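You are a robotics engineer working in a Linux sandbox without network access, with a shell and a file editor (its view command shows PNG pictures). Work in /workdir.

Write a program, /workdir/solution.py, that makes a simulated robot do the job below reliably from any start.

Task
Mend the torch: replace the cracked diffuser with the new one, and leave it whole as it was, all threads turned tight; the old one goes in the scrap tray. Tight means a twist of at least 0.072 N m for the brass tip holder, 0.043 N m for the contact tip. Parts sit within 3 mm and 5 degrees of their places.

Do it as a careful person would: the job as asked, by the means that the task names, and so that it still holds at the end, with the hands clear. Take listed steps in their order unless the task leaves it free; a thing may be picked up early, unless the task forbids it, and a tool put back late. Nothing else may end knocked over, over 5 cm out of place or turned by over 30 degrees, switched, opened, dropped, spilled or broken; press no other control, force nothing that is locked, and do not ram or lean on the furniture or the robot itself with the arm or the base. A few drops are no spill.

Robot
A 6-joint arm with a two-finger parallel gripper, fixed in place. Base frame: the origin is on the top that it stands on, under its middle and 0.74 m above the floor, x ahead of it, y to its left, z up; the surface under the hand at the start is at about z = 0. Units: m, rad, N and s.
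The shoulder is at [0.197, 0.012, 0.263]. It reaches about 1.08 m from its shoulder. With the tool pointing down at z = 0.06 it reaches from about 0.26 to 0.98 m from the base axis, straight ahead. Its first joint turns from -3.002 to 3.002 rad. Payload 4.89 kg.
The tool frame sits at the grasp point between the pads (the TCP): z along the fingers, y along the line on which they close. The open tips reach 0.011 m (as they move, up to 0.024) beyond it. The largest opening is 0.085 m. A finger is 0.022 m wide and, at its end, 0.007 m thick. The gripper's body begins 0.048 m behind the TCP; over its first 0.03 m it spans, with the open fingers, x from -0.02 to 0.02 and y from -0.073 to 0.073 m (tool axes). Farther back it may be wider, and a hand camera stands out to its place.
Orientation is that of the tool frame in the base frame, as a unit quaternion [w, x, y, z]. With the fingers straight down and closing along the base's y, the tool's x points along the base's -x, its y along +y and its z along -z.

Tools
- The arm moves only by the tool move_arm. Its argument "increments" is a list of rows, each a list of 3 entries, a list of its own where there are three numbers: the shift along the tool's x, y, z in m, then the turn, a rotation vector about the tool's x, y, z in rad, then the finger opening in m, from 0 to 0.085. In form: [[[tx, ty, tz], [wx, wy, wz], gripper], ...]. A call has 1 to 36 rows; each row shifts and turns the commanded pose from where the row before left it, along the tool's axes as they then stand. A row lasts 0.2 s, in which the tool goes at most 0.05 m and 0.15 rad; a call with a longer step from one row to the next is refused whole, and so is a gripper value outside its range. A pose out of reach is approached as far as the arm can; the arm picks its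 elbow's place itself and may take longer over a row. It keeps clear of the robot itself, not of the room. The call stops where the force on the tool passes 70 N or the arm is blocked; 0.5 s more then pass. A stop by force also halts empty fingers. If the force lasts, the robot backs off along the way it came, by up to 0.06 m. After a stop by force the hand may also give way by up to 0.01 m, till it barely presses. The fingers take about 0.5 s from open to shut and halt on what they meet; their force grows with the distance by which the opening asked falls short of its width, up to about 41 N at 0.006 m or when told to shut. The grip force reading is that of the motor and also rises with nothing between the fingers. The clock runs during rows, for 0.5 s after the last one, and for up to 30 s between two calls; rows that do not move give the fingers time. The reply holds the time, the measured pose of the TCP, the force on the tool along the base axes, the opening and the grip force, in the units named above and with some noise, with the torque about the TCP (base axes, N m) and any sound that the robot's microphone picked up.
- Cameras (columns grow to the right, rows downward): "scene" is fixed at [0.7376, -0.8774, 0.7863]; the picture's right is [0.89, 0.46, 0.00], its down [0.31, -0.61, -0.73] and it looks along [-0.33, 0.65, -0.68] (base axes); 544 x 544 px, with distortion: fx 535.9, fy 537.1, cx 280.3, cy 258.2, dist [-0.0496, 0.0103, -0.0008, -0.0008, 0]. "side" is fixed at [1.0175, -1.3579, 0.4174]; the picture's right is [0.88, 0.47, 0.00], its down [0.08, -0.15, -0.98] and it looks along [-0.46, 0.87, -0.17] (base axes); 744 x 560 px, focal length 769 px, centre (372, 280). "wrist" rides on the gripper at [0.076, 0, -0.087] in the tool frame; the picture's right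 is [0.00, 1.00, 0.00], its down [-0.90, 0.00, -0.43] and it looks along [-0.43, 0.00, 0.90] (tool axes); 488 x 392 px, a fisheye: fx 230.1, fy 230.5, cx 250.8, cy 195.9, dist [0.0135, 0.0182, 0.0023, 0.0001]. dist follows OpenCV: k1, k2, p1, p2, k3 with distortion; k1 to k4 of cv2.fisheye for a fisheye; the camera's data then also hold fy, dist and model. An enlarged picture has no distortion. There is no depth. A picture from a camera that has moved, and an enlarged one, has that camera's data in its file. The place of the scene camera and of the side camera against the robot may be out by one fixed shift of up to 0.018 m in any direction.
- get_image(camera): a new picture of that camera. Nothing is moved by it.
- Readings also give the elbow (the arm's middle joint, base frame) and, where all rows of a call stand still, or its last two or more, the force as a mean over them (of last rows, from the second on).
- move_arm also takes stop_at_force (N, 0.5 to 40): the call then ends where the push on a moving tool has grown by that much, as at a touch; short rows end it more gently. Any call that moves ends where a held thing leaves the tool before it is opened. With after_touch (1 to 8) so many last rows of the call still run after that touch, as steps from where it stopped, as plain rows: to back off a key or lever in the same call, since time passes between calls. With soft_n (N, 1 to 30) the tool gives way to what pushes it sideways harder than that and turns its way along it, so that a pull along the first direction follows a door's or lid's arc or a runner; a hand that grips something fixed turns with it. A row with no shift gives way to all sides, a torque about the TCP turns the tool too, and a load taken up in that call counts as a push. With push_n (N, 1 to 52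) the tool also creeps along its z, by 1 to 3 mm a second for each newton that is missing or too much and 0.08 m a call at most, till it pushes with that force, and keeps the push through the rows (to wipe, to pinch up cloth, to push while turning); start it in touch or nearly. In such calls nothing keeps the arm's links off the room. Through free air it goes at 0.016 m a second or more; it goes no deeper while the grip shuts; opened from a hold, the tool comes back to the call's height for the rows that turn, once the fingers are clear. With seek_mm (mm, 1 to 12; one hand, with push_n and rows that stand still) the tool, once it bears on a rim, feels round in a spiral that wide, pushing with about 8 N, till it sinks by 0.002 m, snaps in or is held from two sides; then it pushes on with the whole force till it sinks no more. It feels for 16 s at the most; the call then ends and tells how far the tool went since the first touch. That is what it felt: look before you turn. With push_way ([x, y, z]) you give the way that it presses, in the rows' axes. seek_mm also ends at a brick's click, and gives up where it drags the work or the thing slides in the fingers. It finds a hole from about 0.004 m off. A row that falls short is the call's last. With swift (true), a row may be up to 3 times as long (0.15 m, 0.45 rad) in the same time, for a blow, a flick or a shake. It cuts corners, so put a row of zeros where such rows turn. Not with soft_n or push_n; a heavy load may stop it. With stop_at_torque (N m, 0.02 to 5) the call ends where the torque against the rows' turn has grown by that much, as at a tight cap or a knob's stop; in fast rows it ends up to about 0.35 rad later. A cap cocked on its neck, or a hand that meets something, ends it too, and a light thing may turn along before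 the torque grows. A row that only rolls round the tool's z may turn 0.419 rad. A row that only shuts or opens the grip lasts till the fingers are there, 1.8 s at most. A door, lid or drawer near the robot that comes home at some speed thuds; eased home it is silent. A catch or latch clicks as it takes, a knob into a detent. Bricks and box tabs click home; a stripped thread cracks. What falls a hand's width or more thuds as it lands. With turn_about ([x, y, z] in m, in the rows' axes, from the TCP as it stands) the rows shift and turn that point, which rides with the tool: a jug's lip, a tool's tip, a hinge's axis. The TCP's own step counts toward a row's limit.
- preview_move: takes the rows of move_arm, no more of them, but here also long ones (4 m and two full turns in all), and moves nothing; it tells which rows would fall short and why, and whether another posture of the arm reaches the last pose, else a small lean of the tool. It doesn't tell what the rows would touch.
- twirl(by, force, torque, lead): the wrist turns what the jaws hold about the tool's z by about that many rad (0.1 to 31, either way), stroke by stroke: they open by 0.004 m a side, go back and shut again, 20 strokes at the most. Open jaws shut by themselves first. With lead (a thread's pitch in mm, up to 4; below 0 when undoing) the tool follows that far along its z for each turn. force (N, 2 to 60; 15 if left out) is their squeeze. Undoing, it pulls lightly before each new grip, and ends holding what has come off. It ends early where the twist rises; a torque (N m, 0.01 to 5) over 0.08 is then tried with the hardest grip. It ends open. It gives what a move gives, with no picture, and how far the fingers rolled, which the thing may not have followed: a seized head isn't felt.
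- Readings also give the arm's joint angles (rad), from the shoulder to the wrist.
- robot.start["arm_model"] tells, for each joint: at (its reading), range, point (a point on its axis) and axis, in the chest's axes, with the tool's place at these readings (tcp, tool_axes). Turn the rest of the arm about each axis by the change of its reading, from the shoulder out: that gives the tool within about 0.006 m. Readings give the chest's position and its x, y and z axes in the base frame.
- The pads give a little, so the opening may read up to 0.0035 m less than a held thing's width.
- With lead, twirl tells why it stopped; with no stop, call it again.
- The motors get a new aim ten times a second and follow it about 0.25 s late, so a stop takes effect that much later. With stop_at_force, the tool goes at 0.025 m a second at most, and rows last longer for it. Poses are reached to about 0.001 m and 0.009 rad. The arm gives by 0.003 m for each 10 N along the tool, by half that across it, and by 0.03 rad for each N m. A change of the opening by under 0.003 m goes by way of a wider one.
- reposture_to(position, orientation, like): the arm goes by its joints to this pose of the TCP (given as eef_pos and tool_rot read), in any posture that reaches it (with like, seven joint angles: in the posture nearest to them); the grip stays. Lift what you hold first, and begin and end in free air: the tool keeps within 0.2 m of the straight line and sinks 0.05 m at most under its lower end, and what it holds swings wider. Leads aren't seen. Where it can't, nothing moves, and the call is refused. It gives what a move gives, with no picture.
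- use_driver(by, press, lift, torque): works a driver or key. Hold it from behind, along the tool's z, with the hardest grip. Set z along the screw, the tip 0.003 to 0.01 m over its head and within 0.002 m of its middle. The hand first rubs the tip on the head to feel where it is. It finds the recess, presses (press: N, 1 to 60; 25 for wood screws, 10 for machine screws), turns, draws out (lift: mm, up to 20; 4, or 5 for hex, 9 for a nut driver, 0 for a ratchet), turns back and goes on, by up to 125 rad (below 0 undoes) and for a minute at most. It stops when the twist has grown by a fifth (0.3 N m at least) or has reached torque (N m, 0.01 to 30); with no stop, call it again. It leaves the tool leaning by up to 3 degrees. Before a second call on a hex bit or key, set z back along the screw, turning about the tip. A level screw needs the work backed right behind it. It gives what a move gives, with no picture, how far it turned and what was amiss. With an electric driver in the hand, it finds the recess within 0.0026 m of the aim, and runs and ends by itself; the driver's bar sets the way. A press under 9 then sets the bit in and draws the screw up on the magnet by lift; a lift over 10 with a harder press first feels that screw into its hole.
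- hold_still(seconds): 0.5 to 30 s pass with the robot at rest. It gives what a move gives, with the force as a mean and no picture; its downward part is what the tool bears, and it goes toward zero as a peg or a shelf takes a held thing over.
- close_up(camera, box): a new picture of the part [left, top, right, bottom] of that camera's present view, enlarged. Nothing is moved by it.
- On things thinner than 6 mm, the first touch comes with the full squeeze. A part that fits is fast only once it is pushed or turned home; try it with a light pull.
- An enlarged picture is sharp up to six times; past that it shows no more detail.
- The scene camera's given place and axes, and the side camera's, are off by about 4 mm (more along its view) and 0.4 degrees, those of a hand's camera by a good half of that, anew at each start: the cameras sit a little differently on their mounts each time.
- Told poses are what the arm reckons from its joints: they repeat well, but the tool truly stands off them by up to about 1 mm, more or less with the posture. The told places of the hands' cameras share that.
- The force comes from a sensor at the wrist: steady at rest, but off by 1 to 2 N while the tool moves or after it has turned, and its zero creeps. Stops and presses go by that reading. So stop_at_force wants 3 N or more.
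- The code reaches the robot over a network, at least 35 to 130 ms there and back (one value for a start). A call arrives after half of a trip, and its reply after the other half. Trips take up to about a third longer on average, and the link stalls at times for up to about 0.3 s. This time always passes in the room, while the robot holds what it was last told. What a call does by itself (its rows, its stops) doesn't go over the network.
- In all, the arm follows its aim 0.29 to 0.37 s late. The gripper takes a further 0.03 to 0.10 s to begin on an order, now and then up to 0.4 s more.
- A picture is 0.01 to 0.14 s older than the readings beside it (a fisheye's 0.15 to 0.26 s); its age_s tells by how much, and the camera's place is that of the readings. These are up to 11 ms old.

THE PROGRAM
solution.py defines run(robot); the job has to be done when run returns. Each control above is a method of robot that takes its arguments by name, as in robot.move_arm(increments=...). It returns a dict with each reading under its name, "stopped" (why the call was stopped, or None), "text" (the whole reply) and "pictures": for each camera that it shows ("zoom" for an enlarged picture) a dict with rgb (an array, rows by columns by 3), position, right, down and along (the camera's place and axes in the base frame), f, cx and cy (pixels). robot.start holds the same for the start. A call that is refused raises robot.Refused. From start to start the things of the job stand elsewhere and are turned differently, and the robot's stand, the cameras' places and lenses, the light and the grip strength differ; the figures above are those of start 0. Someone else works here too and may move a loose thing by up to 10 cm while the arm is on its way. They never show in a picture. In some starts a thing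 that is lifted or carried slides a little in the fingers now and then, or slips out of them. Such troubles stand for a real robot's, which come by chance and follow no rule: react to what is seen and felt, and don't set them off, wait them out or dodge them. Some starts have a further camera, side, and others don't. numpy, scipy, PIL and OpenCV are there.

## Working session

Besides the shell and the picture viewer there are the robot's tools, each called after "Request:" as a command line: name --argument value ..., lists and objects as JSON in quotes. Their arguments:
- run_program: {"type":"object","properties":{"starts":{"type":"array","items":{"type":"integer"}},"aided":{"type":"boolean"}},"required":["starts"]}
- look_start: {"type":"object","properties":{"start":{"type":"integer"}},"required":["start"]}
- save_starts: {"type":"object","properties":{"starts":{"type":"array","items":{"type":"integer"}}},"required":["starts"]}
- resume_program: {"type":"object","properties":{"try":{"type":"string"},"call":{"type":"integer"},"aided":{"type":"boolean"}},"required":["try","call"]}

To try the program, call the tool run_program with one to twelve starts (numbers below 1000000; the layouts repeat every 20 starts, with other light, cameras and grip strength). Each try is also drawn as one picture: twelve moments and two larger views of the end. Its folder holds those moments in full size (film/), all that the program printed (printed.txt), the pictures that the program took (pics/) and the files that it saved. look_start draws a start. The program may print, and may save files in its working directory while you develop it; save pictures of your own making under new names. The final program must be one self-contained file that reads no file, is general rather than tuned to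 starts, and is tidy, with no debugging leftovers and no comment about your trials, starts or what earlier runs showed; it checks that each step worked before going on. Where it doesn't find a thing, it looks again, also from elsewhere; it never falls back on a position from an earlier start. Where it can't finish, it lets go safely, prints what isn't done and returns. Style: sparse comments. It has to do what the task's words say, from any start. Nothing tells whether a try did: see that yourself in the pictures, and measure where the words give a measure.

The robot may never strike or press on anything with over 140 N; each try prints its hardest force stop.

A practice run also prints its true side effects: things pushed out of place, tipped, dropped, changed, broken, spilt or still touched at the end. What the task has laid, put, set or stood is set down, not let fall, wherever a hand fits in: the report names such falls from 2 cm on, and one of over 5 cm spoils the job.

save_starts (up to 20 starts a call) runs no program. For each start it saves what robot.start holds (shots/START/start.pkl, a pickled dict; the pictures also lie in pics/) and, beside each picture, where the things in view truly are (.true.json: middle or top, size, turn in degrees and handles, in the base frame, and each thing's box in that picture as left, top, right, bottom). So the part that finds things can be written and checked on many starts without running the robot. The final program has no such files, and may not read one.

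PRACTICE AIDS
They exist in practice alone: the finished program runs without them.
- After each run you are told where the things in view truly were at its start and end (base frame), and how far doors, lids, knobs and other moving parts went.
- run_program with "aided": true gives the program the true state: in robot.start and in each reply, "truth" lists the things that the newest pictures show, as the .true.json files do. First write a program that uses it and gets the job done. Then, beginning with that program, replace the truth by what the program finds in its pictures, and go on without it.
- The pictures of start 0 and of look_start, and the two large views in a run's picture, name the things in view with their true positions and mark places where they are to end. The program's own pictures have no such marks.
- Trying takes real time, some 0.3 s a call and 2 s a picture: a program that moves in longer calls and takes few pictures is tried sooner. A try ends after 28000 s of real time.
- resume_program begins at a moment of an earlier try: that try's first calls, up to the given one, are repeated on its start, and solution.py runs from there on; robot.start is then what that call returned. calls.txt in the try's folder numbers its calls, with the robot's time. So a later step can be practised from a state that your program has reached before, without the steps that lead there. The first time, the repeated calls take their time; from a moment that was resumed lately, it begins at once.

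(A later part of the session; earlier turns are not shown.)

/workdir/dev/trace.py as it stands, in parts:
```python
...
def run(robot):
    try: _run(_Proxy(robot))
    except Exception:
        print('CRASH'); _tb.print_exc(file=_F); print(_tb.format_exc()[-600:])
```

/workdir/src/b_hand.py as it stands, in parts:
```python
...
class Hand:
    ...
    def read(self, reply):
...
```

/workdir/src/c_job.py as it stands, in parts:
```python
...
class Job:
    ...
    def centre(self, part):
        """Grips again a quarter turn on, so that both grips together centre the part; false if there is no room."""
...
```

Request:
run_program --starts '[14,15,16,17,18,19,20,21,22,23,24,25]'

```text
start 14: the program ran to its end; ended at 720 s after 551 calls; force stops 0; side effects: none; picture: runs/030_start14/film.png
truly, at the start (base frame, m): diffuser middle [0.563, -0.363, 0.01], turned 168.0 degrees; spatter guard middle [0.449, -0.357, 0.146], turned -45.0 degrees; contact tip middle [0.449, -0.357, 0.164], turned -45.0 degrees; copper nozzle middle [0.449, -0.357, 0.135], turned -45.0 degrees; scrap top [0.629, -0.46, 0.004], turned -45.0 degrees; leaflet middle [0.638, -0.21, 0.133], turned -50.0 degrees
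truly, at the end (base frame, m): diffuser middle [0.449, -0.357, 0.115], turned 69.0 degrees; insulator ring middle [0.449, -0.357, 0.129], turned -50.0 degrees; spatter guard middle [0.43, -0.496, 0.013], turned -32.0 degrees; brass tip holder middle [0.449, -0.357, 0.144], turned 93.0 degrees; copper nozzle middle [0.31, -0.375, 0.046], turned -159.0 degrees; cracked diffuser middle [0.63, -0.459, 0.014], turned -13.0 degrees; scrap top [0.629, -0.46, 0.004], turned -45.0 degrees; scrap tray middle [0.629, -0.46, 0.014], turned -45.0 degrees; leaflet middle [0.638, -0.21, 0.133], turned -50.0 degrees
DROP nozzle call 27
the nozzle slipped out; trying again
DROP spatter guard call 70
the spatter guard slipped out; trying again
DROP tip holder call 288
the tip holder slipped out; trying again
CRASH
rint(' ' * _D[0] + '< ' + s + ' = ' + _fmt(r), file=_F)
                                                                                                       ~~~~^^^
  File "solution.py", line 1259, in _fmt
    if isinstance(v, Sighting): return 'S(%.4f %.4f way=%s mis=%.2f%s)' % (*v.xy, None if v.way is None else round(float(v.way), 2), v.misfit, ' UP' * v.upturned)
                                                                                                                                               ~~~~~~^~~~~~~~~~~~
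TypeError: can't multiply sequence by non-int of type 'numpy.bool'

start 15: the program ran to its end; ended at 936 s after 733 calls; force stops 0; side effects: none; picture: runs/030_start15/film.png
truly, at the start (base frame, m): diffuser middle [0.627, -0.33, 0.01], turned -57.0 degrees; spatter guard middle [0.52, -0.286, 0.146], turned -45.0 degrees; contact tip middle [0.52, -0.286, 0.164], turned -45.0 degrees; copper nozzle middle [0.52, -0.286, 0.135], turned -45.0 degrees; scrap top [0.546, -0.433, 0.004], turned -108.0 degrees; leaflet middle [0.79, -0.134, 0.133], turned -36.0 degrees
truly, at the end (base frame, m): diffuser middle [0.519, -0.287, 0.115], turned -53.0 degrees; insulator ring middle [0.52, -0.286, 0.129], turned 34.0 degrees; spatter guard middle [0.448, -0.415, 0.013], turned -74.0 degrees; brass tip holder middle [0.52, -0.286, 0.144], turned 101.0 degrees; contact tip middle [0.52, -0.286, 0.164], turned 101.0 degrees; copper nozzle middle [0.382, -0.304, 0.046], turned -74.0 degrees; cracked diffuser middle [0.547, -0.433, 0.014], turned -69.0 degrees; scrap top [0.546, -0.433, 0.004], turned -108.0 degrees; scrap tray middle [0.546, -0.433, 0.014], turned -108.0 degrees; leaflet middle [0.79, -0.133, 0.133], turned -36.0 degrees
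DROP nozzle call 24
the nozzle slipped out; trying again
DROP tip holder call 125
the tip holder slipped out; trying again
DROP tip holder call 166
the tip holder slipped out; trying again
CRASH
rint(' ' * _D[0] + '< ' + s + ' = ' + _fmt(r), file=_F)
                                                                                                       ~~~~^^^
  File "solution.py", line 1259, in _fmt
    if isinstance(v, Sighting): return 'S(%.4f %.4f way=%s mis=%.2f%s)' % (*v.xy, None if v.way is None else round(float(v.way), 2), v.misfit, ' UP' * v.upturned)
                                                                                                                                               ~~~~~~^~~~~~~~~~~~
TypeError: can't multiply sequence by non-int of type 'numpy.bool'

start 16: the program ran to its end; ended at 916 s after 672 calls; force stops 0; side effects: none; picture: runs/030_start16/film.png
truly, at the start (base frame, m): diffuser middle [0.635, -0.535, 0.01], turned -77.0 degrees; spatter guard middle [0.449, -0.357, 0.146], turned -45.0 degrees; contact tip middle [0.449, -0.357, 0.164], turned -45.0 degrees; copper nozzle middle [0.449, -0.357, 0.135], turned -45.0 degrees; scrap top [0.54, -0.438, 0.004], turned 128.0 degrees; leaflet middle [0.781, -0.206, 0.133], turned -64.0 degrees
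truly, at the end (base frame, m): diffuser middle [0.449, -0.357, 0.115], turned -82.0 degrees; insulator ring middle [0.449, -0.357, 0.129], turned -72.0 degrees; spatter guard middle [0.431, -0.495, 0.013], turned -33.0 degrees; brass tip holder middle [0.449, -0.357, 0.144], turned -149.0 degrees; contact tip middle [0.449, -0.357, 0.164], turned -149.0 degrees; copper nozzle middle [0.312, -0.376, 0.046], turned 158.0 degrees; cracked diffuser middle [0.543, -0.437, 0.014], turned -80.0 degrees; scrap top [0.54, -0.438, 0.004], turned 128.0 degrees; scrap tray middle [0.54, -0.438, 0.014], turned 128.0 degrees; leaflet middle [0.781, -0.206, 0.133], turned -64.0 degrees
DROP nozzle call 27
the nozzle slipped out; trying again
DROP nozzle call 53
the nozzle slipped out; trying again
DROP spatter guard call 93
the spatter guard slipped out; trying again
CRASH
rint(' ' * _D[0] + '< ' + s + ' = ' + _fmt(r), file=_F)
                                                                                                       ~~~~^^^
  File "solution.py", line 1259, in _fmt
    if isinstance(v, Sighting): return 'S(%.4f %.4f way=%s mis=%.2f%s)' % (*v.xy, None if v.way is None else round(float(v.way), 2), v.misfit, ' UP' * v.upturned)
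                                                                                                                                               ~~~~~~^~~~~~~~~~~~
TypeError: can't multiply sequence by non-int of type 'numpy.bool'

start 17: the program ran to its end; ended at 643 s after 489 calls; force stops 0; side effects: none; picture: runs/030_start17/film.png
truly, at the start (base frame, m): diffuser middle [0.362, -0.23, 0.01], turned 65.0 degrees; spatter guard middle [0.414, -0.322, 0.146], turned -45.0 degrees; contact tip middle [0.414, -0.322, 0.164], turned -45.0 degrees; copper nozzle middle [0.414, -0.322, 0.135], turned -45.0 degrees; scrap top [0.581, -0.471, 0.004], turned 38.0 degrees; leaflet middle [0.619, -0.054, 0.133], turned -37.0 degrees
truly, at the end (base frame, m): diffuser middle [0.413, -0.321, 0.115], turned 63.0 degrees; insulator ring middle [0.414, -0.322, 0.129], turned -54.0 degrees; spatter guard middle [0.396, -0.46, 0.013], turned -34.0 degrees; brass tip holder middle [0.414, -0.322, 0.144], turned -152.0 degrees; contact tip middle [0.414, -0.322, 0.164], turned -152.0 degrees; copper nozzle middle [0.276, -0.339, 0.046], turned 173.0 degrees; cracked diffuser middle [0.584, -0.472, 0.014], turned -54.0 degrees; scrap top [0.581, -0.471, 0.004], turned 38.0 degrees; scrap tray middle [0.581, -0.471, 0.014], turned 38.0 degrees
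DROP nozzle call 27
the nozzle slipped out; trying again
DROP spatter guard call 71
the spatter guard slipped out; trying again
CRASH
rint(' ' * _D[0] + '< ' + s + ' = ' + _fmt(r), file=_F)
                                                                                                       ~~~~^^^
  File "solution.py", line 1259, in _fmt
    if isinstance(v, Sighting): return 'S(%.4f %.4f way=%s mis=%.2f%s)' % (*v.xy, None if v.way is None else round(float(v.way), 2), v.misfit, ' UP' * v.upturned)
                                                                                                                                               ~~~~~~^~~~~~~~~~~~
TypeError: can't multiply sequence by non-int of type 'numpy.bool'

start 18: the program ran to its end; ended at 966 s after 699 calls; force stops 0; side effects: none; picture: runs/030_start18/film.png
truly, at the start (base frame, m): diffuser middle [0.506, -0.493, 0.01], turned -155.0 degrees; contact tip middle [0.449, -0.357, 0.164], turned -45.0 degrees; copper nozzle middle [0.449, -0.357, 0.135], turned -45.0 degrees; scrap top [0.629, -0.46, 0.004], turned -45.0 degrees; leaflet middle [0.582, -0.054, 0.133], turned -47.0 degrees
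truly, at the end (base frame, m): diffuser middle [0.449, -0.357, 0.115], turned -160.0 degrees; insulator ring middle [0.449, -0.357, 0.129], turned -108.0 degrees; spatter guard middle [0.431, -0.219, 0.013], turned -60.0 degrees; brass tip holder middle [0.449, -0.357, 0.144], turned -179.0 degrees; contact tip middle [0.449, -0.357, 0.164], turned -179.0 degrees; copper nozzle middle [0.311, -0.374, 0.046], turned -144.0 degrees; cracked diffuser middle [0.629, -0.459, 0.014], turned -48.0 degrees; scrap top [0.629, -0.46, 0.004], turned -45.0 degrees; leaflet middle [0.582, -0.054, 0.133], turned -47.0 degrees; scrap tray middle [0.629, -0.46, 0.014], turned -45.0 degrees
the tip holder slipped out; trying again
DROP tip holder call 168
the tip holder slipped out; trying again
DROP new diffuser call 310
the new diffuser slipped out; trying again
DROP insulator ring call 361
the insulator ring slipped out; trying again
the tip holder slipped out; trying again
the tip holder slipped out; trying again
CRASH
rint(' ' * _D[0] + '< ' + s + ' = ' + _fmt(r), file=_F)
                                                                                                       ~~~~^^^
  File "solution.py", line 1259, in _fmt
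    if isinstance(v, Sighting): return 'S(%.4f %.4f way=%s mis=%.2f%s)' % (*v.xy, None if v.way is None else round(float(v.way), 2), v.misfit, ' UP' * v.upturned)
                                                                                                                                               ~~~~~~^~~~~~~~~~~~
TypeError: can't multiply sequence by non-int of type 'numpy.bool'

start 19: the program ran to its end; ended at 778 s after 553 calls; force stops 0; side effects: none; picture: runs/030_start19/film.png
truly, at the start (base frame, m): diffuser middle [0.527, -0.449, 0.01], turned -104.0 degrees; contact tip middle [0.378, -0.428, 0.164], turned -45.0 degrees; copper nozzle middle [0.378, -0.428, 0.135], turned -45.0 degrees; scrap top [0.392, -0.594, 0.004], turned 0.0 degrees; leaflet middle [0.733, -0.214, 0.133], turned -49.0 degrees
truly, at the end (base frame, m): diffuser middle [0.378, -0.427, 0.115], turned -105.0 degrees; insulator ring middle [0.379, -0.428, 0.129], turned 132.0 degrees; spatter guard middle [0.361, -0.29, 0.013], turned -38.0 degrees; brass tip holder middle [0.378, -0.428, 0.144], turned -144.0 degrees; contact tip middle [0.378, -0.428, 0.164], turned -144.0 degrees; copper nozzle middle [0.24, -0.445, 0.046], turned -144.0 degrees; cracked diffuser middle [0.394, -0.596, 0.014], turned -41.0 degrees; scrap top [0.392, -0.594, 0.004], turned 0.0 degrees; scrap tray middle [0.392, -0.594, 0.014], turned 0.0 degrees; leaflet middle [0.733, -0.214, 0.133], turned -49.0 degrees
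DROP insulator ring call 129
the insulator ring slipped out; trying again
DROP insulator ring call 160
the insulator ring slipped out; trying again
the arm fell short of its aim; trying again
CRASH
rint(' ' * _D[0] + '< ' + s + ' = ' + _fmt(r), file=_F)
                                                                                                       ~~~~^^^
  File "solution.py", line 1259, in _fmt
    if isinstance(v, Sighting): return 'S(%.4f %.4f way=%s mis=%.2f%s)' % (*v.xy, None if v.way is None else round(float(v.way), 2), v.misfit, ' UP' * v.upturned)
                                                                                                                                               ~~~~~~^~~~~~~~~~~~
TypeError: can't multiply sequence by non-int of type 'numpy.bool'

start 20: the program ran to its end; ended at 723 s after 506 calls; force stops 0; side effects: none; picture: runs/030_start20/film.png
truly, at the start (base frame, m): diffuser middle [0.567, -0.261, 0.01], turned -96.0 degrees; contact tip middle [0.484, -0.251, 0.164], turned -45.0 degrees; copper nozzle middle [0.484, -0.251, 0.135], turned -45.0 degrees; scrap top [0.607, -0.409, 0.004], turned -128.0 degrees
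truly, at the end (base frame, m): diffuser middle [0.484, -0.251, 0.115], turned -36.0 degrees; insulator ring middle [0.484, -0.251, 0.129], turned -118.0 degrees; spatter guard middle [0.466, -0.39, 0.013], turned -38.0 degrees; brass tip holder middle [0.484, -0.251, 0.144], turned -136.0 degrees; contact tip middle [0.484, -0.251, 0.164], turned -136.0 degrees; copper nozzle middle [0.345, -0.269, 0.046], turned -152.0 degrees; cracked diffuser middle [0.611, -0.41, 0.014], turned -58.0 degrees; scrap top [0.607, -0.409, 0.004], turned -128.0 degrees; scrap tray middle [0.607, -0.409, 0.014], turned -128.0 degrees; leaflet middle [0.668, -0.05, 0.133], turned -25.0 degrees
DROP new diffuser call 185
the new diffuser slipped out; trying again
DROP insulator ring call 263
the insulator ring slipped out; trying again
CRASH
rint(' ' * _D[0] + '< ' + s + ' = ' + _fmt(r), file=_F)
                                                                                                       ~~~~^^^
  File "solution.py", line 1259, in _fmt
    if isinstance(v, Sighting): return 'S(%.4f %.4f way=%s mis=%.2f%s)' % (*v.xy, None if v.way is None else round(float(v.way), 2), v.misfit, ' UP' * v.upturned)
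                                                                                                                                               ~~~~~~^~~~~~~~~~~~
TypeError: can't multiply sequence by non-int of type 'numpy.bool'

start 21: the program ran to its end; ended at 92 s after 61 calls; force stops 0; side effects: none; picture: runs/030_start21/film.png
truly, at the start (base frame, m): diffuser middle [0.487, -0.438, 0.01], turned 94.0 degrees; contact tip middle [0.378, -0.428, 0.164], turned -45.0 degrees; copper nozzle middle [0.378, -0.428, 0.135], turned -45.0 degrees; scrap top [0.547, -0.58, 0.004], turned 136.0 degrees; leaflet middle [0.533, -0.221, 0.133], turned -50.0 degrees
truly, at the end (base frame, m): diffuser middle [0.487, -0.438, 0.01], turned 94.0 degrees; insulator ring middle [0.378, -0.428, 0.129], turned -45.0 degrees; spatter guard middle [0.285, -0.441, 0.013], turned -59.0 degrees; brass tip holder middle [0.378, -0.428, 0.144], turned -45.0 degrees; contact tip middle [0.378, -0.428, 0.164], turned -45.0 degrees; copper nozzle middle [0.36, -0.565, 0.046], turned -134.0 degrees; cracked diffuser middle [0.378, -0.428, 0.115], turned -45.0 degrees; scrap top [0.547, -0.58, 0.004], turned 136.0 degrees; scrap tray middle [0.547, -0.58, 0.014], turned 136.0 degrees; leaflet middle [0.533, -0.221, 0.133], turned -50.0 degrees
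DROP spatter guard call 40
the spatter guard slipped out; trying again
CRASH
rint(' ' * _D[0] + '< ' + s + ' = ' + _fmt(r), file=_F)
                                                                                                       ~~~~^^^
  File "solution.py", line 1259, in _fmt
    if isinstance(v, Sighting): return 'S(%.4f %.4f way=%s mis=%.2f%s)' % (*v.xy, None if v.way is None else round(float(v.way), 2), v.misfit, ' UP' * v.upturned)
                                                                                                                                               ~~~~~~^~~~~~~~~~~~
TypeError: can't multiply sequence by non-int of type 'numpy.bool'

start 22: the program ran to its end; ended at 149 s after 99 calls; force stops 0; side effects: none; picture: runs/030_start22/film.png
truly, at the start (base frame, m): diffuser middle [0.369, -0.253, 0.01], turned -110.0 degrees; spatter guard middle [0.378, -0.357, 0.146], turned -45.0 degrees; contact tip middle [0.378, -0.357, 0.164], turned -45.0 degrees; copper nozzle middle [0.378, -0.357, 0.135], turned -45.0 degrees; scrap top [0.52, -0.445, 0.004], turned 139.0 degrees
truly, at the end (base frame, m): diffuser middle [0.369, -0.253, 0.01], turned -110.0 degrees; insulator ring middle [0.378, -0.357, 0.129], turned -45.0 degrees; spatter guard middle [0.335, -0.503, 0.013], turned 123.0 degrees; brass tip holder middle [0.378, -0.357, 0.144], turned -45.0 degrees; contact tip middle [0.378, -0.357, 0.164], turned -45.0 degrees; copper nozzle middle [0.24, -0.376, 0.046], turned -160.0 degrees; cracked diffuser middle [0.378, -0.357, 0.115], turned -45.0 degrees; scrap top [0.52, -0.445, 0.004], turned 139.0 degrees; scrap tray middle [0.52, -0.445, 0.014], turned 139.0 degrees
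DROP nozzle call 24
the nozzle slipped out; trying again
DROP spatter guard call 54
the spatter guard slipped out; trying again
CRASH
rint(' ' * _D[0] + '< ' + s + ' = ' + _fmt(r), file=_F)
                                                                                                       ~~~~^^^
  File "solution.py", line 1259, in _fmt
    if isinstance(v, Sighting): return 'S(%.4f %.4f way=%s mis=%.2f%s)' % (*v.xy, None if v.way is None else round(float(v.way), 2), v.misfit, ' UP' * v.upturned)
                                                                                                                                               ~~~~~~^~~~~~~~~~~~
TypeError: can't multiply sequence by non-int of type 'numpy.bool'

start 23: the program ran to its end; ended at 565 s after 429 calls; force stops 0; side effects: none; picture: runs/030_start23/film.png
truly, at the start (base frame, m): diffuser middle [0.464, -0.622, 0.01], turned 0.0 degrees; copper nozzle middle [0.343, -0.392, 0.135], turned -45.0 degrees; scrap top [0.462, -0.397, 0.004], turned 9.0 degrees
truly, at the end (base frame, m): diffuser middle [0.343, -0.393, 0.115], turned 1.0 degrees; insulator ring middle [0.343, -0.393, 0.129], turned -138.0 degrees; spatter guard middle [0.326, -0.53, 0.013], turned -33.0 degrees; brass tip holder middle [0.343, -0.392, 0.144], turned -117.0 degrees; contact tip middle [0.343, -0.392, 0.164], turned -117.0 degrees; copper nozzle middle [0.206, -0.41, 0.046], turned -145.0 degrees; cracked diffuser middle [0.464, -0.396, 0.014], turned -13.0 degrees; scrap top [0.462, -0.397, 0.004], turned 9.0 degrees; scrap tray middle [0.462, -0.397, 0.014], turned 9.0 degrees
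DROP spatter guard call 38
the spatter guard slipped out; trying again
CRASH
rint(' ' * _D[0] + '< ' + s + ' = ' + _fmt(r), file=_F)
                                                                                                       ~~~~^^^
  File "solution.py", line 1259, in _fmt
    if isinstance(v, Sighting): return 'S(%.4f %.4f way=%s mis=%.2f%s)' % (*v.xy, None if v.way is None else round(float(v.way), 2), v.misfit, ' UP' * v.upturned)
                                                                                                                                               ~~~~~~^~~~~~~~~~~~
TypeError: can't multiply sequence by non-int of type 'numpy.bool'

start 24: the program ran to its end; ended at 1273 s after 959 calls; force stops 0; side effects: none; picture: runs/030_start24/film.png
truly, at the start (base frame, m): diffuser middle [0.57, -0.309, 0.01], turned 171.0 degrees; spatter guard middle [0.484, -0.322, 0.146], turned -45.0 degrees; contact tip middle [0.484, -0.322, 0.164], turned -45.0 degrees; copper nozzle middle [0.484, -0.322, 0.135], turned -45.0 degrees; scrap top [0.576, -0.499, 0.004], turned -172.0 degrees
truly, at the end (base frame, m): diffuser middle [0.485, -0.322, 0.115], turned -166.0 degrees; spatter guard middle [0.601, -0.397, 0.013], turned -40.0 degrees; copper nozzle middle [0.346, -0.34, 0.046], turned -150.0 degrees; cracked diffuser middle [0.577, -0.499, 0.014], turned -67.0 degrees; scrap top [0.576, -0.499, 0.004], turned -172.0 degrees; scrap tray middle [0.576, -0.499, 0.014], turned -172.0 degrees; leaflet middle [0.65, -0.155, 0.133], turned -35.0 degrees
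DROP new diffuser call 301
the new diffuser slipped out; trying again
DROP new diffuser call 344
the new diffuser slipped out; trying again
CRASH
rint(' ' * _D[0] + '< ' + s + ' = ' + _fmt(r), file=_F)
                                                                                                       ~~~~^^^
  File "solution.py", line 1259, in _fmt
    if isinstance(v, Sighting): return 'S(%.4f %.4f way=%s mis=%.2f%s)' % (*v.xy, None if v.way is None else round(float(v.way), 2), v.misfit, ' UP' * v.upturned)
                                                                                                                                               ~~~~~~^~~~~~~~~~~~
TypeError: can't multiply sequence by non-int of type 'numpy.bool'

start 25: the program ran to its end; ended at 449 s after 296 calls; force stops 0; side effects: th old was dropped, not set down; picture: runs/030_start25/film.png
truly, at the start (base frame, m): diffuser middle [0.458, -0.335, 0.01], turned 27.0 degrees; spatter guard middle [0.414, -0.392, 0.146], turned -45.0 degrees; contact tip middle [0.414, -0.392, 0.164], turned -45.0 degrees; copper nozzle middle [0.414, -0.392, 0.135], turned -45.0 degrees; scrap top [0.393, -0.542, 0.004], turned 131.0 degrees; scrap tray middle [0.393, -0.542, 0.014], turned 131.0 degrees
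truly, at the end (base frame, m): diffuser middle [0.458, -0.335, 0.01], turned 27.0 degrees; insulator ring middle [0.561, -0.448, 0.004], turned -79.0 degrees; spatter guard middle [0.497, -0.504, 0.013], turned -56.0 degrees; brass tip holder middle [0.389, -0.255, 0.011], turned -109.0 degrees; contact tip middle [0.389, -0.255, 0.031], turned -109.0 degrees; copper nozzle middle [0.275, -0.411, 0.046], turned -144.0 degrees; cracked diffuser middle [0.363, -0.531, 0.014], turned 125.0 degrees; scrap top [0.393, -0.542, 0.004], turned 131.0 degrees; scrap tray middle [0.393, -0.542, 0.014], turned 131.0 degrees; leaflet middle [0.556, -0.109, 0.133], turned -66.0 degrees
DROP cracked diffuser call 134
the cracked diffuser slipped out; trying again
the cracked diffuser was not found; trying again
the cracked diffuser was not found; trying again
the cracked diffuser was not found; trying again
the cracked diffuser was not found; trying again
the cracked diffuser was not found on the torch; trying again
Stopped: the cracked diffuser could not be taken off. Not done: take off the cracked diffuser; fit the new diffuser; fit the insulator ring; fit the tip holder; tighten the contact tip; fit the spatter guard; fit the nozzle; see the cracked diffuser in the tray.
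```

```bash
cd /workdir && sed -i "s/' UP' \* v.upturned/' UP' * bool(v.upturned)/; s/print(_tb.format_exc()\[-600:\])/print(_tb.format_exc()[-200:])/" dev/trace.py
cat > dev/ev.sh <<'E'
#!/bin/bash
# ev.sh run : events only
cd /workdir; grep '== step\|DROP\|^ *! \|> recover\|< inspect\|< pick\|< probe\|< turning_place\|< set_down\|< centre.*False\|> take_stock\|< work_down' runs/$1/dbg.txt | sed 's/^ *//; s/tip holder/H/g; s/new diffuser/N/g; s/cracked diffuser/O/g; s/insulator ring/R/g; s/spatter guard/G/g; s/nozzle/Z/g; s/way=//g; s/mis=//g' | cut -c1-${2:-120}
E
chmod +x dev/ev.sh; for r in 18; do grep -n -B7 -m6 'recover(tip holder the tip holder slipped out)$' runs/030_start$r/dbg.txt | grep -v '! \|realign' | cut -c1-190; done; echo; grep -B6 -m1 'fell short' runs/030_start19/dbg.txt | cut -c1-230
```

```text
159-  < is_fast() = False
160- . #111 t164 take_off/run p[0.4493, -0.3561, 0.1804] q6 -1.67 w0.0161 F[-0.3, -0.2, -0.7] Tz0.000 
161- > park(tip holder)
162-  > set_down(tip holder [0.4158, -0.4911] 0.0255)
163-   . #112 t165 travel/hover p[0.4484, -0.3566, 0.2246] q6 -1.67 w0.0000 F[-0.1, -0.3, -0.3] Tz-0.010 ['heard: thud']
166: > recover(tip holder the tip holder slipped out)
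--
277-    > set_down(tip holder [0.4428, -0.5061] 0.0300 -0.1362 1.0472)
278-DROP tip holder call 168 row 2 of 5
279-     . #169 t248 travel/hover p[0.4268, -0.5033, 0.2244] q6 -1.18 w0.0000 F[0.5, 0.0, -0.1] Tz-0.010 
284: > recover(tip holder the tip holder slipped out)
--
708-   . #421 t604 spin/centre p[0.4306, -0.4938, 0.0255] q6 1.57 w0.0312 F[1.2, 0.3, -1.9] Tz0.010 
709-   . #422 t605 set_fingers/grasp p[0.4305, -0.4938, 0.0255] q6 1.57 w0.0161 F[1.0, 0.0, -1.5] Tz0.020 
710-   . #423 t606 set_fingers/centre p[0.4305, -0.4938, 0.0255] q6 1.57 w0.0312 F[0.8, 0.3, -1.8] Tz0.020 
711-   . #424 t608 spin/centre p[0.4306, -0.4939, 0.0255] q6 -0.00 w0.0312 F[0.0, -0.2, -0.2] Tz0.000 
712-   . #425 t609 set_fingers/grasp p[0.4306, -0.4939, 0.0256] q6 -0.00 w0.0184 F[-0.4, -0.4, 0.5] Tz-0.010 
713-  < centre(tip holder) = True
714- . #426 t611 travel/over_torch p[0.4306, -0.4939, 0.2236] q6 -0.00 w0.0000 F[0.0, 0.0, -0.1] Tz-0.010 ['stopped in row 5: the held thing left the tool; the commande']
715: > recover(tip holder the tip holder slipped out)
--
761-     . #451 t648 travel/hover p[0.4476, -0.4721, 0.2245] q6 -1.71 w0.0137 F[-0.3, -0.1, -0.8] Tz-0.020 
762-     . #452 t651 spin/travel p[0.4475, -0.4719, 0.2245] q6 2.17 w0.0137 F[3.6, 0.3, -5.9] Tz0.030 
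763-     . #453 t652 travel/hover p[0.4421, -0.5055, 0.225] q6 2.14 w0.0000 F[3.9, 0.8, -5.6] Tz0.030 ['heard: thud']
768: > recover(tip holder the tip holder slipped out)

    . #253 t375 travel/hover p[0.2654, -0.846, 0.2241] q6 -0.69 w0.0580 F[2.4, -0.3, -0.4] Tz0.000 
    . #254 picture
    < find_part(new diffuser  arr) = [S(0.2827 -0.8635 way=-0.17 mis=12.83),S(0.2823 -0.8646 way=0.02 mis=12.89),S(0.2826 -0.8639 way=2.97 mis=12.93),S(0.2826 -0.8639 way=2.97 mis=12.93)]
   < inspect(new diffuser S(0.2582 -0.8111 way=2.34 mis=1.90)) = None
   . #255 t376 set_fingers/locate p[0.2654, -0.8461, 0.2243] q6 -0.69 w0.0500 F[2.7, 0.0, -0.4] Tz0.000 
   . #256 t378 travel/overview p[0.2656, -0.8446, 0.3302] q6 -0.69 w0.0500 F[2.9, 0.2, 0.0] Tz-0.020 ['out of reach, approached as far as the arm can: row 3 (row 3']
  ! locate Trouble('the arm fell short of its aim')
```

```bash
cd /workdir && dev/ev.sh 030_start24 | sed -n '12,200p' | uniq | head -90
```

```text
< set_down(R [0.3674, -0.4686] 0.0255) = True
== step 6 after call 131
< set_down(O [0.5774, -0.4986] 0.0330) = True
== step 7 after call 146
< inspect(N S(0.4753 -0.1450 2.52 0.70)) = None
> take_stock([,])
< inspect(N S(0.5225 -0.1787 -0.58 0.96)) = S(0.4942 -0.1597 None 1.32)
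< pick(N [0.4942, -0.1597, 0.029] 0.9131) = False
< inspect(N S(0.4942 -0.1597 None 1.32)) = S(0.4942 -0.1595 None 1.56)
< pick(N [0.49, -0.1637, 0.029] 0.7837 0.0000 0.0320) = False
< inspect(N S(0.4942 -0.1595 None 1.56)) = None
> take_stock([,])
< inspect(N S(0.5717 -0.2103 None 0.88)) = None
< inspect(N S(0.6375 -0.2566 None 0.92)) = None
< inspect(N S(0.5703 -0.3074 2.07 1.30)) = S(0.5703 -0.3085 None 0.20)
< pick(N [0.5703, -0.3085, 0.029] 0.7892) = True
< centre(N) = False
DROP N call 301 row 1 of 5
! set_down Slipped('the N slipped out')
! park Slipped('the N slipped out')
! fetch Slipped('the N slipped out')
> recover(N the N slipped out)
< probe(N) = None
< inspect(N S(0.5703 -0.3085 None 0.20)) = S(0.5684 -0.3076 None 0.26)
< pick(N [0.5684, -0.3076, 0.029] 0.7881) = True
< centre(N) = False
< set_down(N [0.4694, -0.5376] 0.0290) = True
< inspect(N S(0.4694 -0.5376 None 0.00)) = S(0.4700 -0.5386 None 0.23)
< pick(N [0.47, -0.5386, 0.029] -0.7298) = True
DROP N call 344 row 4 of 6
> recover(N the N slipped out)
< probe(N) = None
< inspect(N S(0.4700 -0.5386 None 0.23)) = None
> take_stock([,])
< inspect(N S(0.6484 -0.2648 2.51 0.87)) = None
< inspect(N S(0.6011 -0.2316 None 1.08)) = None
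< inspect(N S(0.6855 -0.2909 -0.56 1.11)) = S(0.6639 -0.2762 None 1.74)
< pick(N [0.6639, -0.2762, 0.029] 0.7975) = False
< inspect(N S(0.6639 -0.2762 None 1.74)) = None
> take_stock([,])
< inspect(N S(0.6372 -0.2565 None 1.02)) = S(0.6362 -0.2555 None 1.22)
< pick(N [0.632, -0.2598, 0.029] 0.7980 0.0000 0.0320) = False
< inspect(N S(0.6362 -0.2555 None 1.22)) = S(0.6379 -0.2569 None 1.15)
< pick(N [0.6379, -0.2569, 0.029] 0.9279) = False
< inspect(N S(0.6379 -0.2569 None 1.15)) = S(0.6643 -0.2771 None 1.42)
< pick(N [0.6651, -0.2831, 0.029] 1.7121 0.0000 0.0320) = False
< inspect(N S(0.6643 -0.2771 None 1.42)) = S(0.6351 -0.2561 None 1.58)
< pick(N [0.6351, -0.2561, 0.029] 0.9262) = False
< inspect(N S(0.6351 -0.2561 None 1.58)) = None
> take_stock([,])
< inspect(N S(0.6410 -0.2572 None 1.34)) = None
< inspect(N S(0.5929 -0.2218 None 1.81)) = None
< inspect(N S(0.3819 -0.4633 None 1.91)) = S(0.3837 -0.4591 None 0.24)
< pick(N [0.3895, -0.4608, 0.029] -3.4348 0.0000 0.0320) = True
< set_down(N [0.4694, -0.5406] 0.0290) = True
< inspect(N S(0.4694 -0.5406 None 0.00)) = S(0.4648 -0.5464 None 0.25)
< pick(N [0.4648, -0.5464, 0.029] -2.0418) = True
< work_down(N 0.1348 arr) = -0.0013
< probe(N) = -0.0001
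== step 8 after call 655
< inspect(R S(0.3529 -0.4773 None 0.69)) = S(0.3535 -0.4743 None 0.24)
< pick(R [0.3535, -0.4743, 0.0255] -2.0397) = True
< work_down(R 0.1513 arr) = -0.0013
< probe(R) = -0.0004
== step 9 after call 690
< inspect(H S(0.4542 -0.4554 None 2.39)) = S(0.4521 -0.4566 None 0.56)
< pick(H [0.4521, -0.4566, 0.0255] -0.9562) = True
< probe(H) = -0.0006
== step 10 after call 854
== step 11 after call 952
! locate TypeError("can't multiply sequence by non-int of type 'numpy.bool'")
! fetch TypeError("can't multiply sequence by non-int of type 'numpy.bool'")
! put_on TypeError("can't multiply sequence by non-int of type 'numpy.bool'")
def g(*a): _dump(job, i); print('== step', i, 'after call', _N[0], file=_F); return f(*a)
```

```bash
cd /workdir && cat > dev/stats.py <<'E'
import glob,re,sys,collections
HOLD={'nozzle':.071,'spatter guard':.03,'tip holder':.0255,'insulator ring':.0255,'cracked diffuser':.033,'new diffuser':.029}
mis=collections.defaultdict(list)
for f in sorted(sum([glob.glob(f'/workdir/runs/{p}_start*/dbg.txt') for p in sys.argv[1:]],[])):
    out=[]; cur=None; L=open(f).read().split('\n')
    for i,l in enumerate(L):
        m=re.search(r'> set_down\(([a-z ]+) \[(.*)',l)
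        if m: cur=m.group(1); plain=m.group(2).count(' ')<=2
        m=re.search(r'touch/set_down p\[[^,]*,[^,]*, ([\d.]+)\]',l)
        if m and plain: out.append('%s%+.1f'%(cur[:2],1000*(float(m.group(1))-HOLD[cur])))
        m=re.search(r'< inspect\(([a-z ]+) S.*= S\(\S+ \S+ way=(\S+) mis=([\d.]+)',l)
        if m: mis[m.group(1),m.group(2)!='None'].append(float(m.group(3)))
    print(f.split('/')[3],' '.join(out),end=' | ')
print()
for k,v in sorted(mis.items()): print(k,len(v),[x for x in sorted(v)[-12:]])
E
python3 dev/stats.py 024 025 027 028 029 030; awk '/== step 9/,/== step 11/' runs/030_start24/dbg.txt | grep '< tighten(\|turn_in() = True\|> start_thread\|touch/start' | cut -c1-130 | uniq -c | head -30;  awk '/== step 10/,/== step 11/' runs/030_start24/dbg.txt | grep -v 'turn_in\|>' | cut -c1-120 | head -36
```

```text
024_start1 no-0.1 sp+0.3 ti+0.5 in-0.4 cr-0.2 ne-0.2 | 025_start10 no+2.0 sp-0.2 ti+0.3 in-0.4 cr-0.3 | 025_start11 no+0.1 sp+0.2 ti+0.9 in+0.0 cr+0.2 | 025_start12 no+0.8 sp+0.7 ti+0.7 in+0.4 cr+0.2 | 025_start13 no+0.6 sp+0.2 ti+0.3 in-0.3 cr-0.5 | 025_start2 no+0.6 sp+0.6 ti+0.7 in+0.5 cr+0.5 | 025_start3 no+2.9 sp+0.4 ti+0.6 in+0.0 cr-0.2 | 025_start4 no+2.1 sp+0.5 ti+0.5 in+0.7 cr+0.0 ne-0.6 | 025_start5 no+0.5 sp+0.3 ti+0.7 in+0.5 cr-0.1 ne-0.9 | 025_start6 no+0.7 sp+1.2 ti+0.9 in+0.7 cr+1.1 ne-0.2 | 025_start7 no+0.1 sp-0.4 ti+0.3 in+0.2 cr+0.3 | 025_start8 no+0.6 sp+0.2 ti+1.1 in+0.1 cr+0.3 | 025_start9 no+0.9 sp+0.8 ti+1.1 in+0.5 cr+0.2 | 027_start8  | 028_start5  | 029_start14 no+0.7 sp+0.2 ti+0.6 in+0.2 cr+0.7 | 030_start14 no-0.5 sp-0.9 ti+0.6 in+0.2 cr+0.0 ne-0.3 | 030_start15 no+4.9 sp-0.3 ti+18.7 ti-0.5 in-0.1 cr+0.0 in-0.4 | 030_start16 no+0.0 sp+0.2 ti+0.9 in+0.6 cr+0.8 | 030_start17 no-0.2 sp-0.5 ti+0.6 in+0.2 cr+0.0 | 030_start18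 no+0.1 sp-0.3 ti-0.2 in+20.2 in+0.0 cr-0.1 ne-0.5 | 030_start19 no+0.3 sp+0.7 ti+0.5 in+20.0 in+0.1 cr+0.1 | 030_start20 no+0.2 sp+0.0 ti+0.8 in+0.0 cr-0.2 ne-0.4 in+0.4 | 030_start21 no+1.0 | 030_start22 no+4.6 | 030_start23 no+0.0 sp+0.8 ti+0.3 in+0.2 cr+0.6 | 030_start24 no+1.1 sp+1.0 ti+1.5 in+1.3 cr+0.6 ne-0.1 ne-0.4 | 030_start25 no-0.3 sp+0.1 ti+0.6 in+0.2 | 
('cracked diffuser', False) 12 [0.12, 0.16, 0.17, 0.18, 0.21, 0.22, 0.27, 0.27, 0.37, 0.5, 0.51, 0.6]
('insulator ring', False) 28 [0.27, 0.28, 0.29, 0.3, 0.33, 0.36, 0.38, 0.38, 0.39, 0.42, 0.43, 0.44]
('new diffuser', False) 44 [0.5, 0.52, 0.53, 0.57, 0.58, 1.15, 1.22, 1.32, 1.42, 1.56, 1.58, 1.74]
('new diffuser', True) 4 [0.38, 0.66, 0.95, 1.9]
('nozzle', False) 16 [0.55, 0.58, 0.92, 0.96, 0.96, 1.04, 1.09, 1.13, 1.2, 1.24, 2.88, 3.24]
('spatter guard', False) 15 [0.24, 0.26, 0.28, 0.31, 0.32, 0.38, 0.6, 0.61, 0.63, 0.63, 0.65, 0.72]
('spatter guard', True) 3 [0.29, 0.66, 0.68]
('tip holder', False) 29 [0.46, 0.47, 0.53, 0.55, 0.56, 0.59, 1.27, 1.47, 1.55, 1.76, 1.78, 1.78]
('tip holder', True) 40 [0.47, 0.5, 0.52, 0.54, 0.55, 0.55, 0.56, 0.56, 0.57, 0.58, 0.74, 0.8]
      1   > start_thread()
      1    . #713 t990 touch/start_thread p[0.4842, -0.3212, 0.1632] q6 -2.50 w0.0161 F[-0.1, 0.4, 0.9] Tz-0.020 ['stopped in row 1: the f
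      1   < turn_in() = True
      1   < tighten(tip holder 0.1700) = 0.0800
      1   < turn_in() = True
      1   < tighten(tip holder 0.1700) = 0.1367
      1  < tighten(tip holder 0.0850 [0.0080,0.0125]) = 0.0533
      1  < turn_in() = True
      1  < tighten(tip holder 0.0850 [0.0080,0.0125]) = 0.0433
      1  < turn_in() = True
      1  < tighten(tip holder 0.0850 [0.0080,0.0125]) = 0.0767
== step 10 after call 854
 . #855 t1172 set_fingers/tighten_tip p[0.4844, -0.3214, 0.2103] q6 -2.02 w0.0260 F[0.2, 0.0, 0.2] Tz-0.020 
 . #856 t1172 travel/over_torch p[0.4844, -0.3214, 0.2103] q6 -2.02 w0.0260 F[0.1, 0.0, 0.3] Tz-0.010 
 . #857 t1173 realign/travel p[0.4844, -0.3214, 0.2103] q6 -2.02 w0.0260 F[0.2, -0.1, 0.1] Tz-0.010 
 . #858 t1174 travel/over_torch p[0.4846, -0.3211, 0.1839] q6 -2.02 w0.0260 F[0.0, -0.5, 0.5] Tz0.020 
  . #859 t1175 set_fingers/tighten p[0.4846, -0.3211, 0.184] q6 -2.02 w0.0260 F[0.0, -0.4, 0.4] Tz0.010 
  . #860 t1176 mean_twist/tighten p[0.4846, -0.3211, 0.184] q6 -2.02 w0.0260 F[0.0, -0.4, 0.5] Tz0.010 
  . #861 t1177 mean_twist/tighten p[0.4846, -0.321, 0.184] q6 -2.02 w0.0260 F[0.2, -0.7, 0.4] Tz0.010 
  . #862 t1178 mean_twist/tighten p[0.4846, -0.3211, 0.184] q6 -2.02 w0.0260 F[0.0, -0.5, 0.2] Tz0.010 
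  . #863 t1179 set_fingers/grasp p[0.4843, -0.3209, 0.184] q6 -2.02 w0.0104 F[-1.3, 0.0, 0.5] Tz0.010 
  . #864 t1180 spin/tighten p[0.4843, -0.3209, 0.184] q6 -1.99 w0.0104 F[0.2, -0.5, 0.2] Tz0.120 
  . #865 t1181 mean_twist/tighten p[0.4843, -0.3209, 0.184] q6 -1.98 w0.0104 F[0.3, -0.5, 0.2] Tz0.060 
  . #866 t1182 mean_twist/tighten p[0.4843, -0.3209, 0.184] q6 -1.98 w0.0104 F[0.1, -0.2, 0.1] Tz0.050 
  . #867 t1183 mean_twist/tighten p[0.4843, -0.3209, 0.184] q6 -1.98 w0.0104 F[0.4, -0.4, 0.2] Tz0.050 
  . #868 t1184 set_fingers/tighten p[0.4843, -0.3209, 0.184] q6 -1.98 w0.0255 F[0.6, -0.2, 0.1] Tz0.000 
  . #869 t1185 mean_twist/tighten p[0.4843, -0.3209, 0.184] q6 -1.98 w0.0255 F[0.5, -0.7, 0.1] Tz0.000 
  . #870 t1186 mean_twist/tighten p[0.4843, -0.3209, 0.184] q6 -1.98 w0.0255 F[0.3, -0.7, 0.4] Tz0.000 
  . #871 t1187 mean_twist/tighten p[0.4843, -0.3209, 0.184] q6 -1.98 w0.0255 F[0.4, -0.4, 0.3] Tz0.000 
  . #872 t1188 set_fingers/grasp p[0.4843, -0.3209, 0.1841] q6 -1.98 w0.0104 F[0.0, -0.5, 0.5] Tz-0.010 
  . #873 t1189 spin/tighten p[0.4843, -0.3209, 0.1841] q6 -1.96 w0.0104 F[-0.2, -0.5, 0.3] Tz0.070 
  . #874 t1190 spin/tighten p[0.4843, -0.3209, 0.1841] q6 -1.93 w0.0104 F[0.5, 0.9, 1.1] Tz0.060 
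  . #875 t1191 spin/tighten p[0.4843, -0.321, 0.1841] q6 -1.90 w0.0104 F[-0.3, -0.5, 0.9] Tz0.060 
  . #876 t1192 spin/tighten p[0.4843, -0.321, 0.1841] q6 -1.87 w0.0104 F[-0.1, -0.3, 0.7] Tz0.020 
  . #877 t1193 spin/tighten p[0.4843, -0.3209, 0.1841] q6 -1.84 w0.0104 F[0.1, -0.3, 0.8] Tz0.090 
  . #878 t1194 mean_twist/tighten p[0.4843, -0.3209, 0.1841] q6 -1.84 w0.0104 F[-0.1, -0.5, 0.5] Tz0.060 
  . #879 t1194 mean_twist/tighten p[0.4843, -0.3209, 0.1841] q6 -1.84 w0.0104 F[0.0, -0.3, 0.8] Tz0.050 
  . #880 t1195 mean_twist/tighten p[0.4843, -0.3209, 0.1841] q6 -1.84 w0.0104 F[-0.1, -0.3, 0.6] Tz0.040 
  . #881 t1196 set_fingers/tighten p[0.4843, -0.3209, 0.1841] q6 -1.84 w0.0260 F[-0.1, -0.1, 0.6] Tz0.000 
  . #882 t1197 mean_twist/tighten p[0.4843, -0.3209, 0.1841] q6 -1.84 w0.0260 F[0.0, -0.3, 0.5] Tz0.000 
  . #883 t1198 mean_twist/tighten p[0.4843, -0.3209, 0.1841] q6 -1.84 w0.0260 F[0.0, -0.5, 0.6] Tz0.000 
  . #884 t1199 mean_twist/tighten p[0.4843, -0.3209, 0.1841] q6 -1.84 w0.0260 F[0.1, -0.3, 0.5] Tz-0.010 
  . #885 t1201 set_fingers/grasp p[0.4843, -0.3209, 0.1842] q6 -1.84 w0.0104 F[-0.2, -0.3, 1.0] Tz0.060 
  . #886 t1202 spin/tighten p[0.4843, -0.3209, 0.1842] q6 -1.81 w0.0104 F[0.0, 0.0, 0.3] Tz0.090 
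  . #887 t1202 mean_twist/tighten p[0.4843, -0.3209, 0.1842] q6 -1.81 w0.0104 F[-0.1, -0.2, 0.5] Tz0.070 
  . #888 t1203 mean_twist/tighten p[0.4843, -0.3209, 0.1842] q6 -1.81 w0.0104 F[0.1, 0.0, 0.4] Tz0.050 
  . #889 t1204 mean_twist/tighten p[0.4843, -0.3209, 0.1842] q6 -1.81 w0.0104 F[0.1, 0.0, 0.3] Tz0.040 
```

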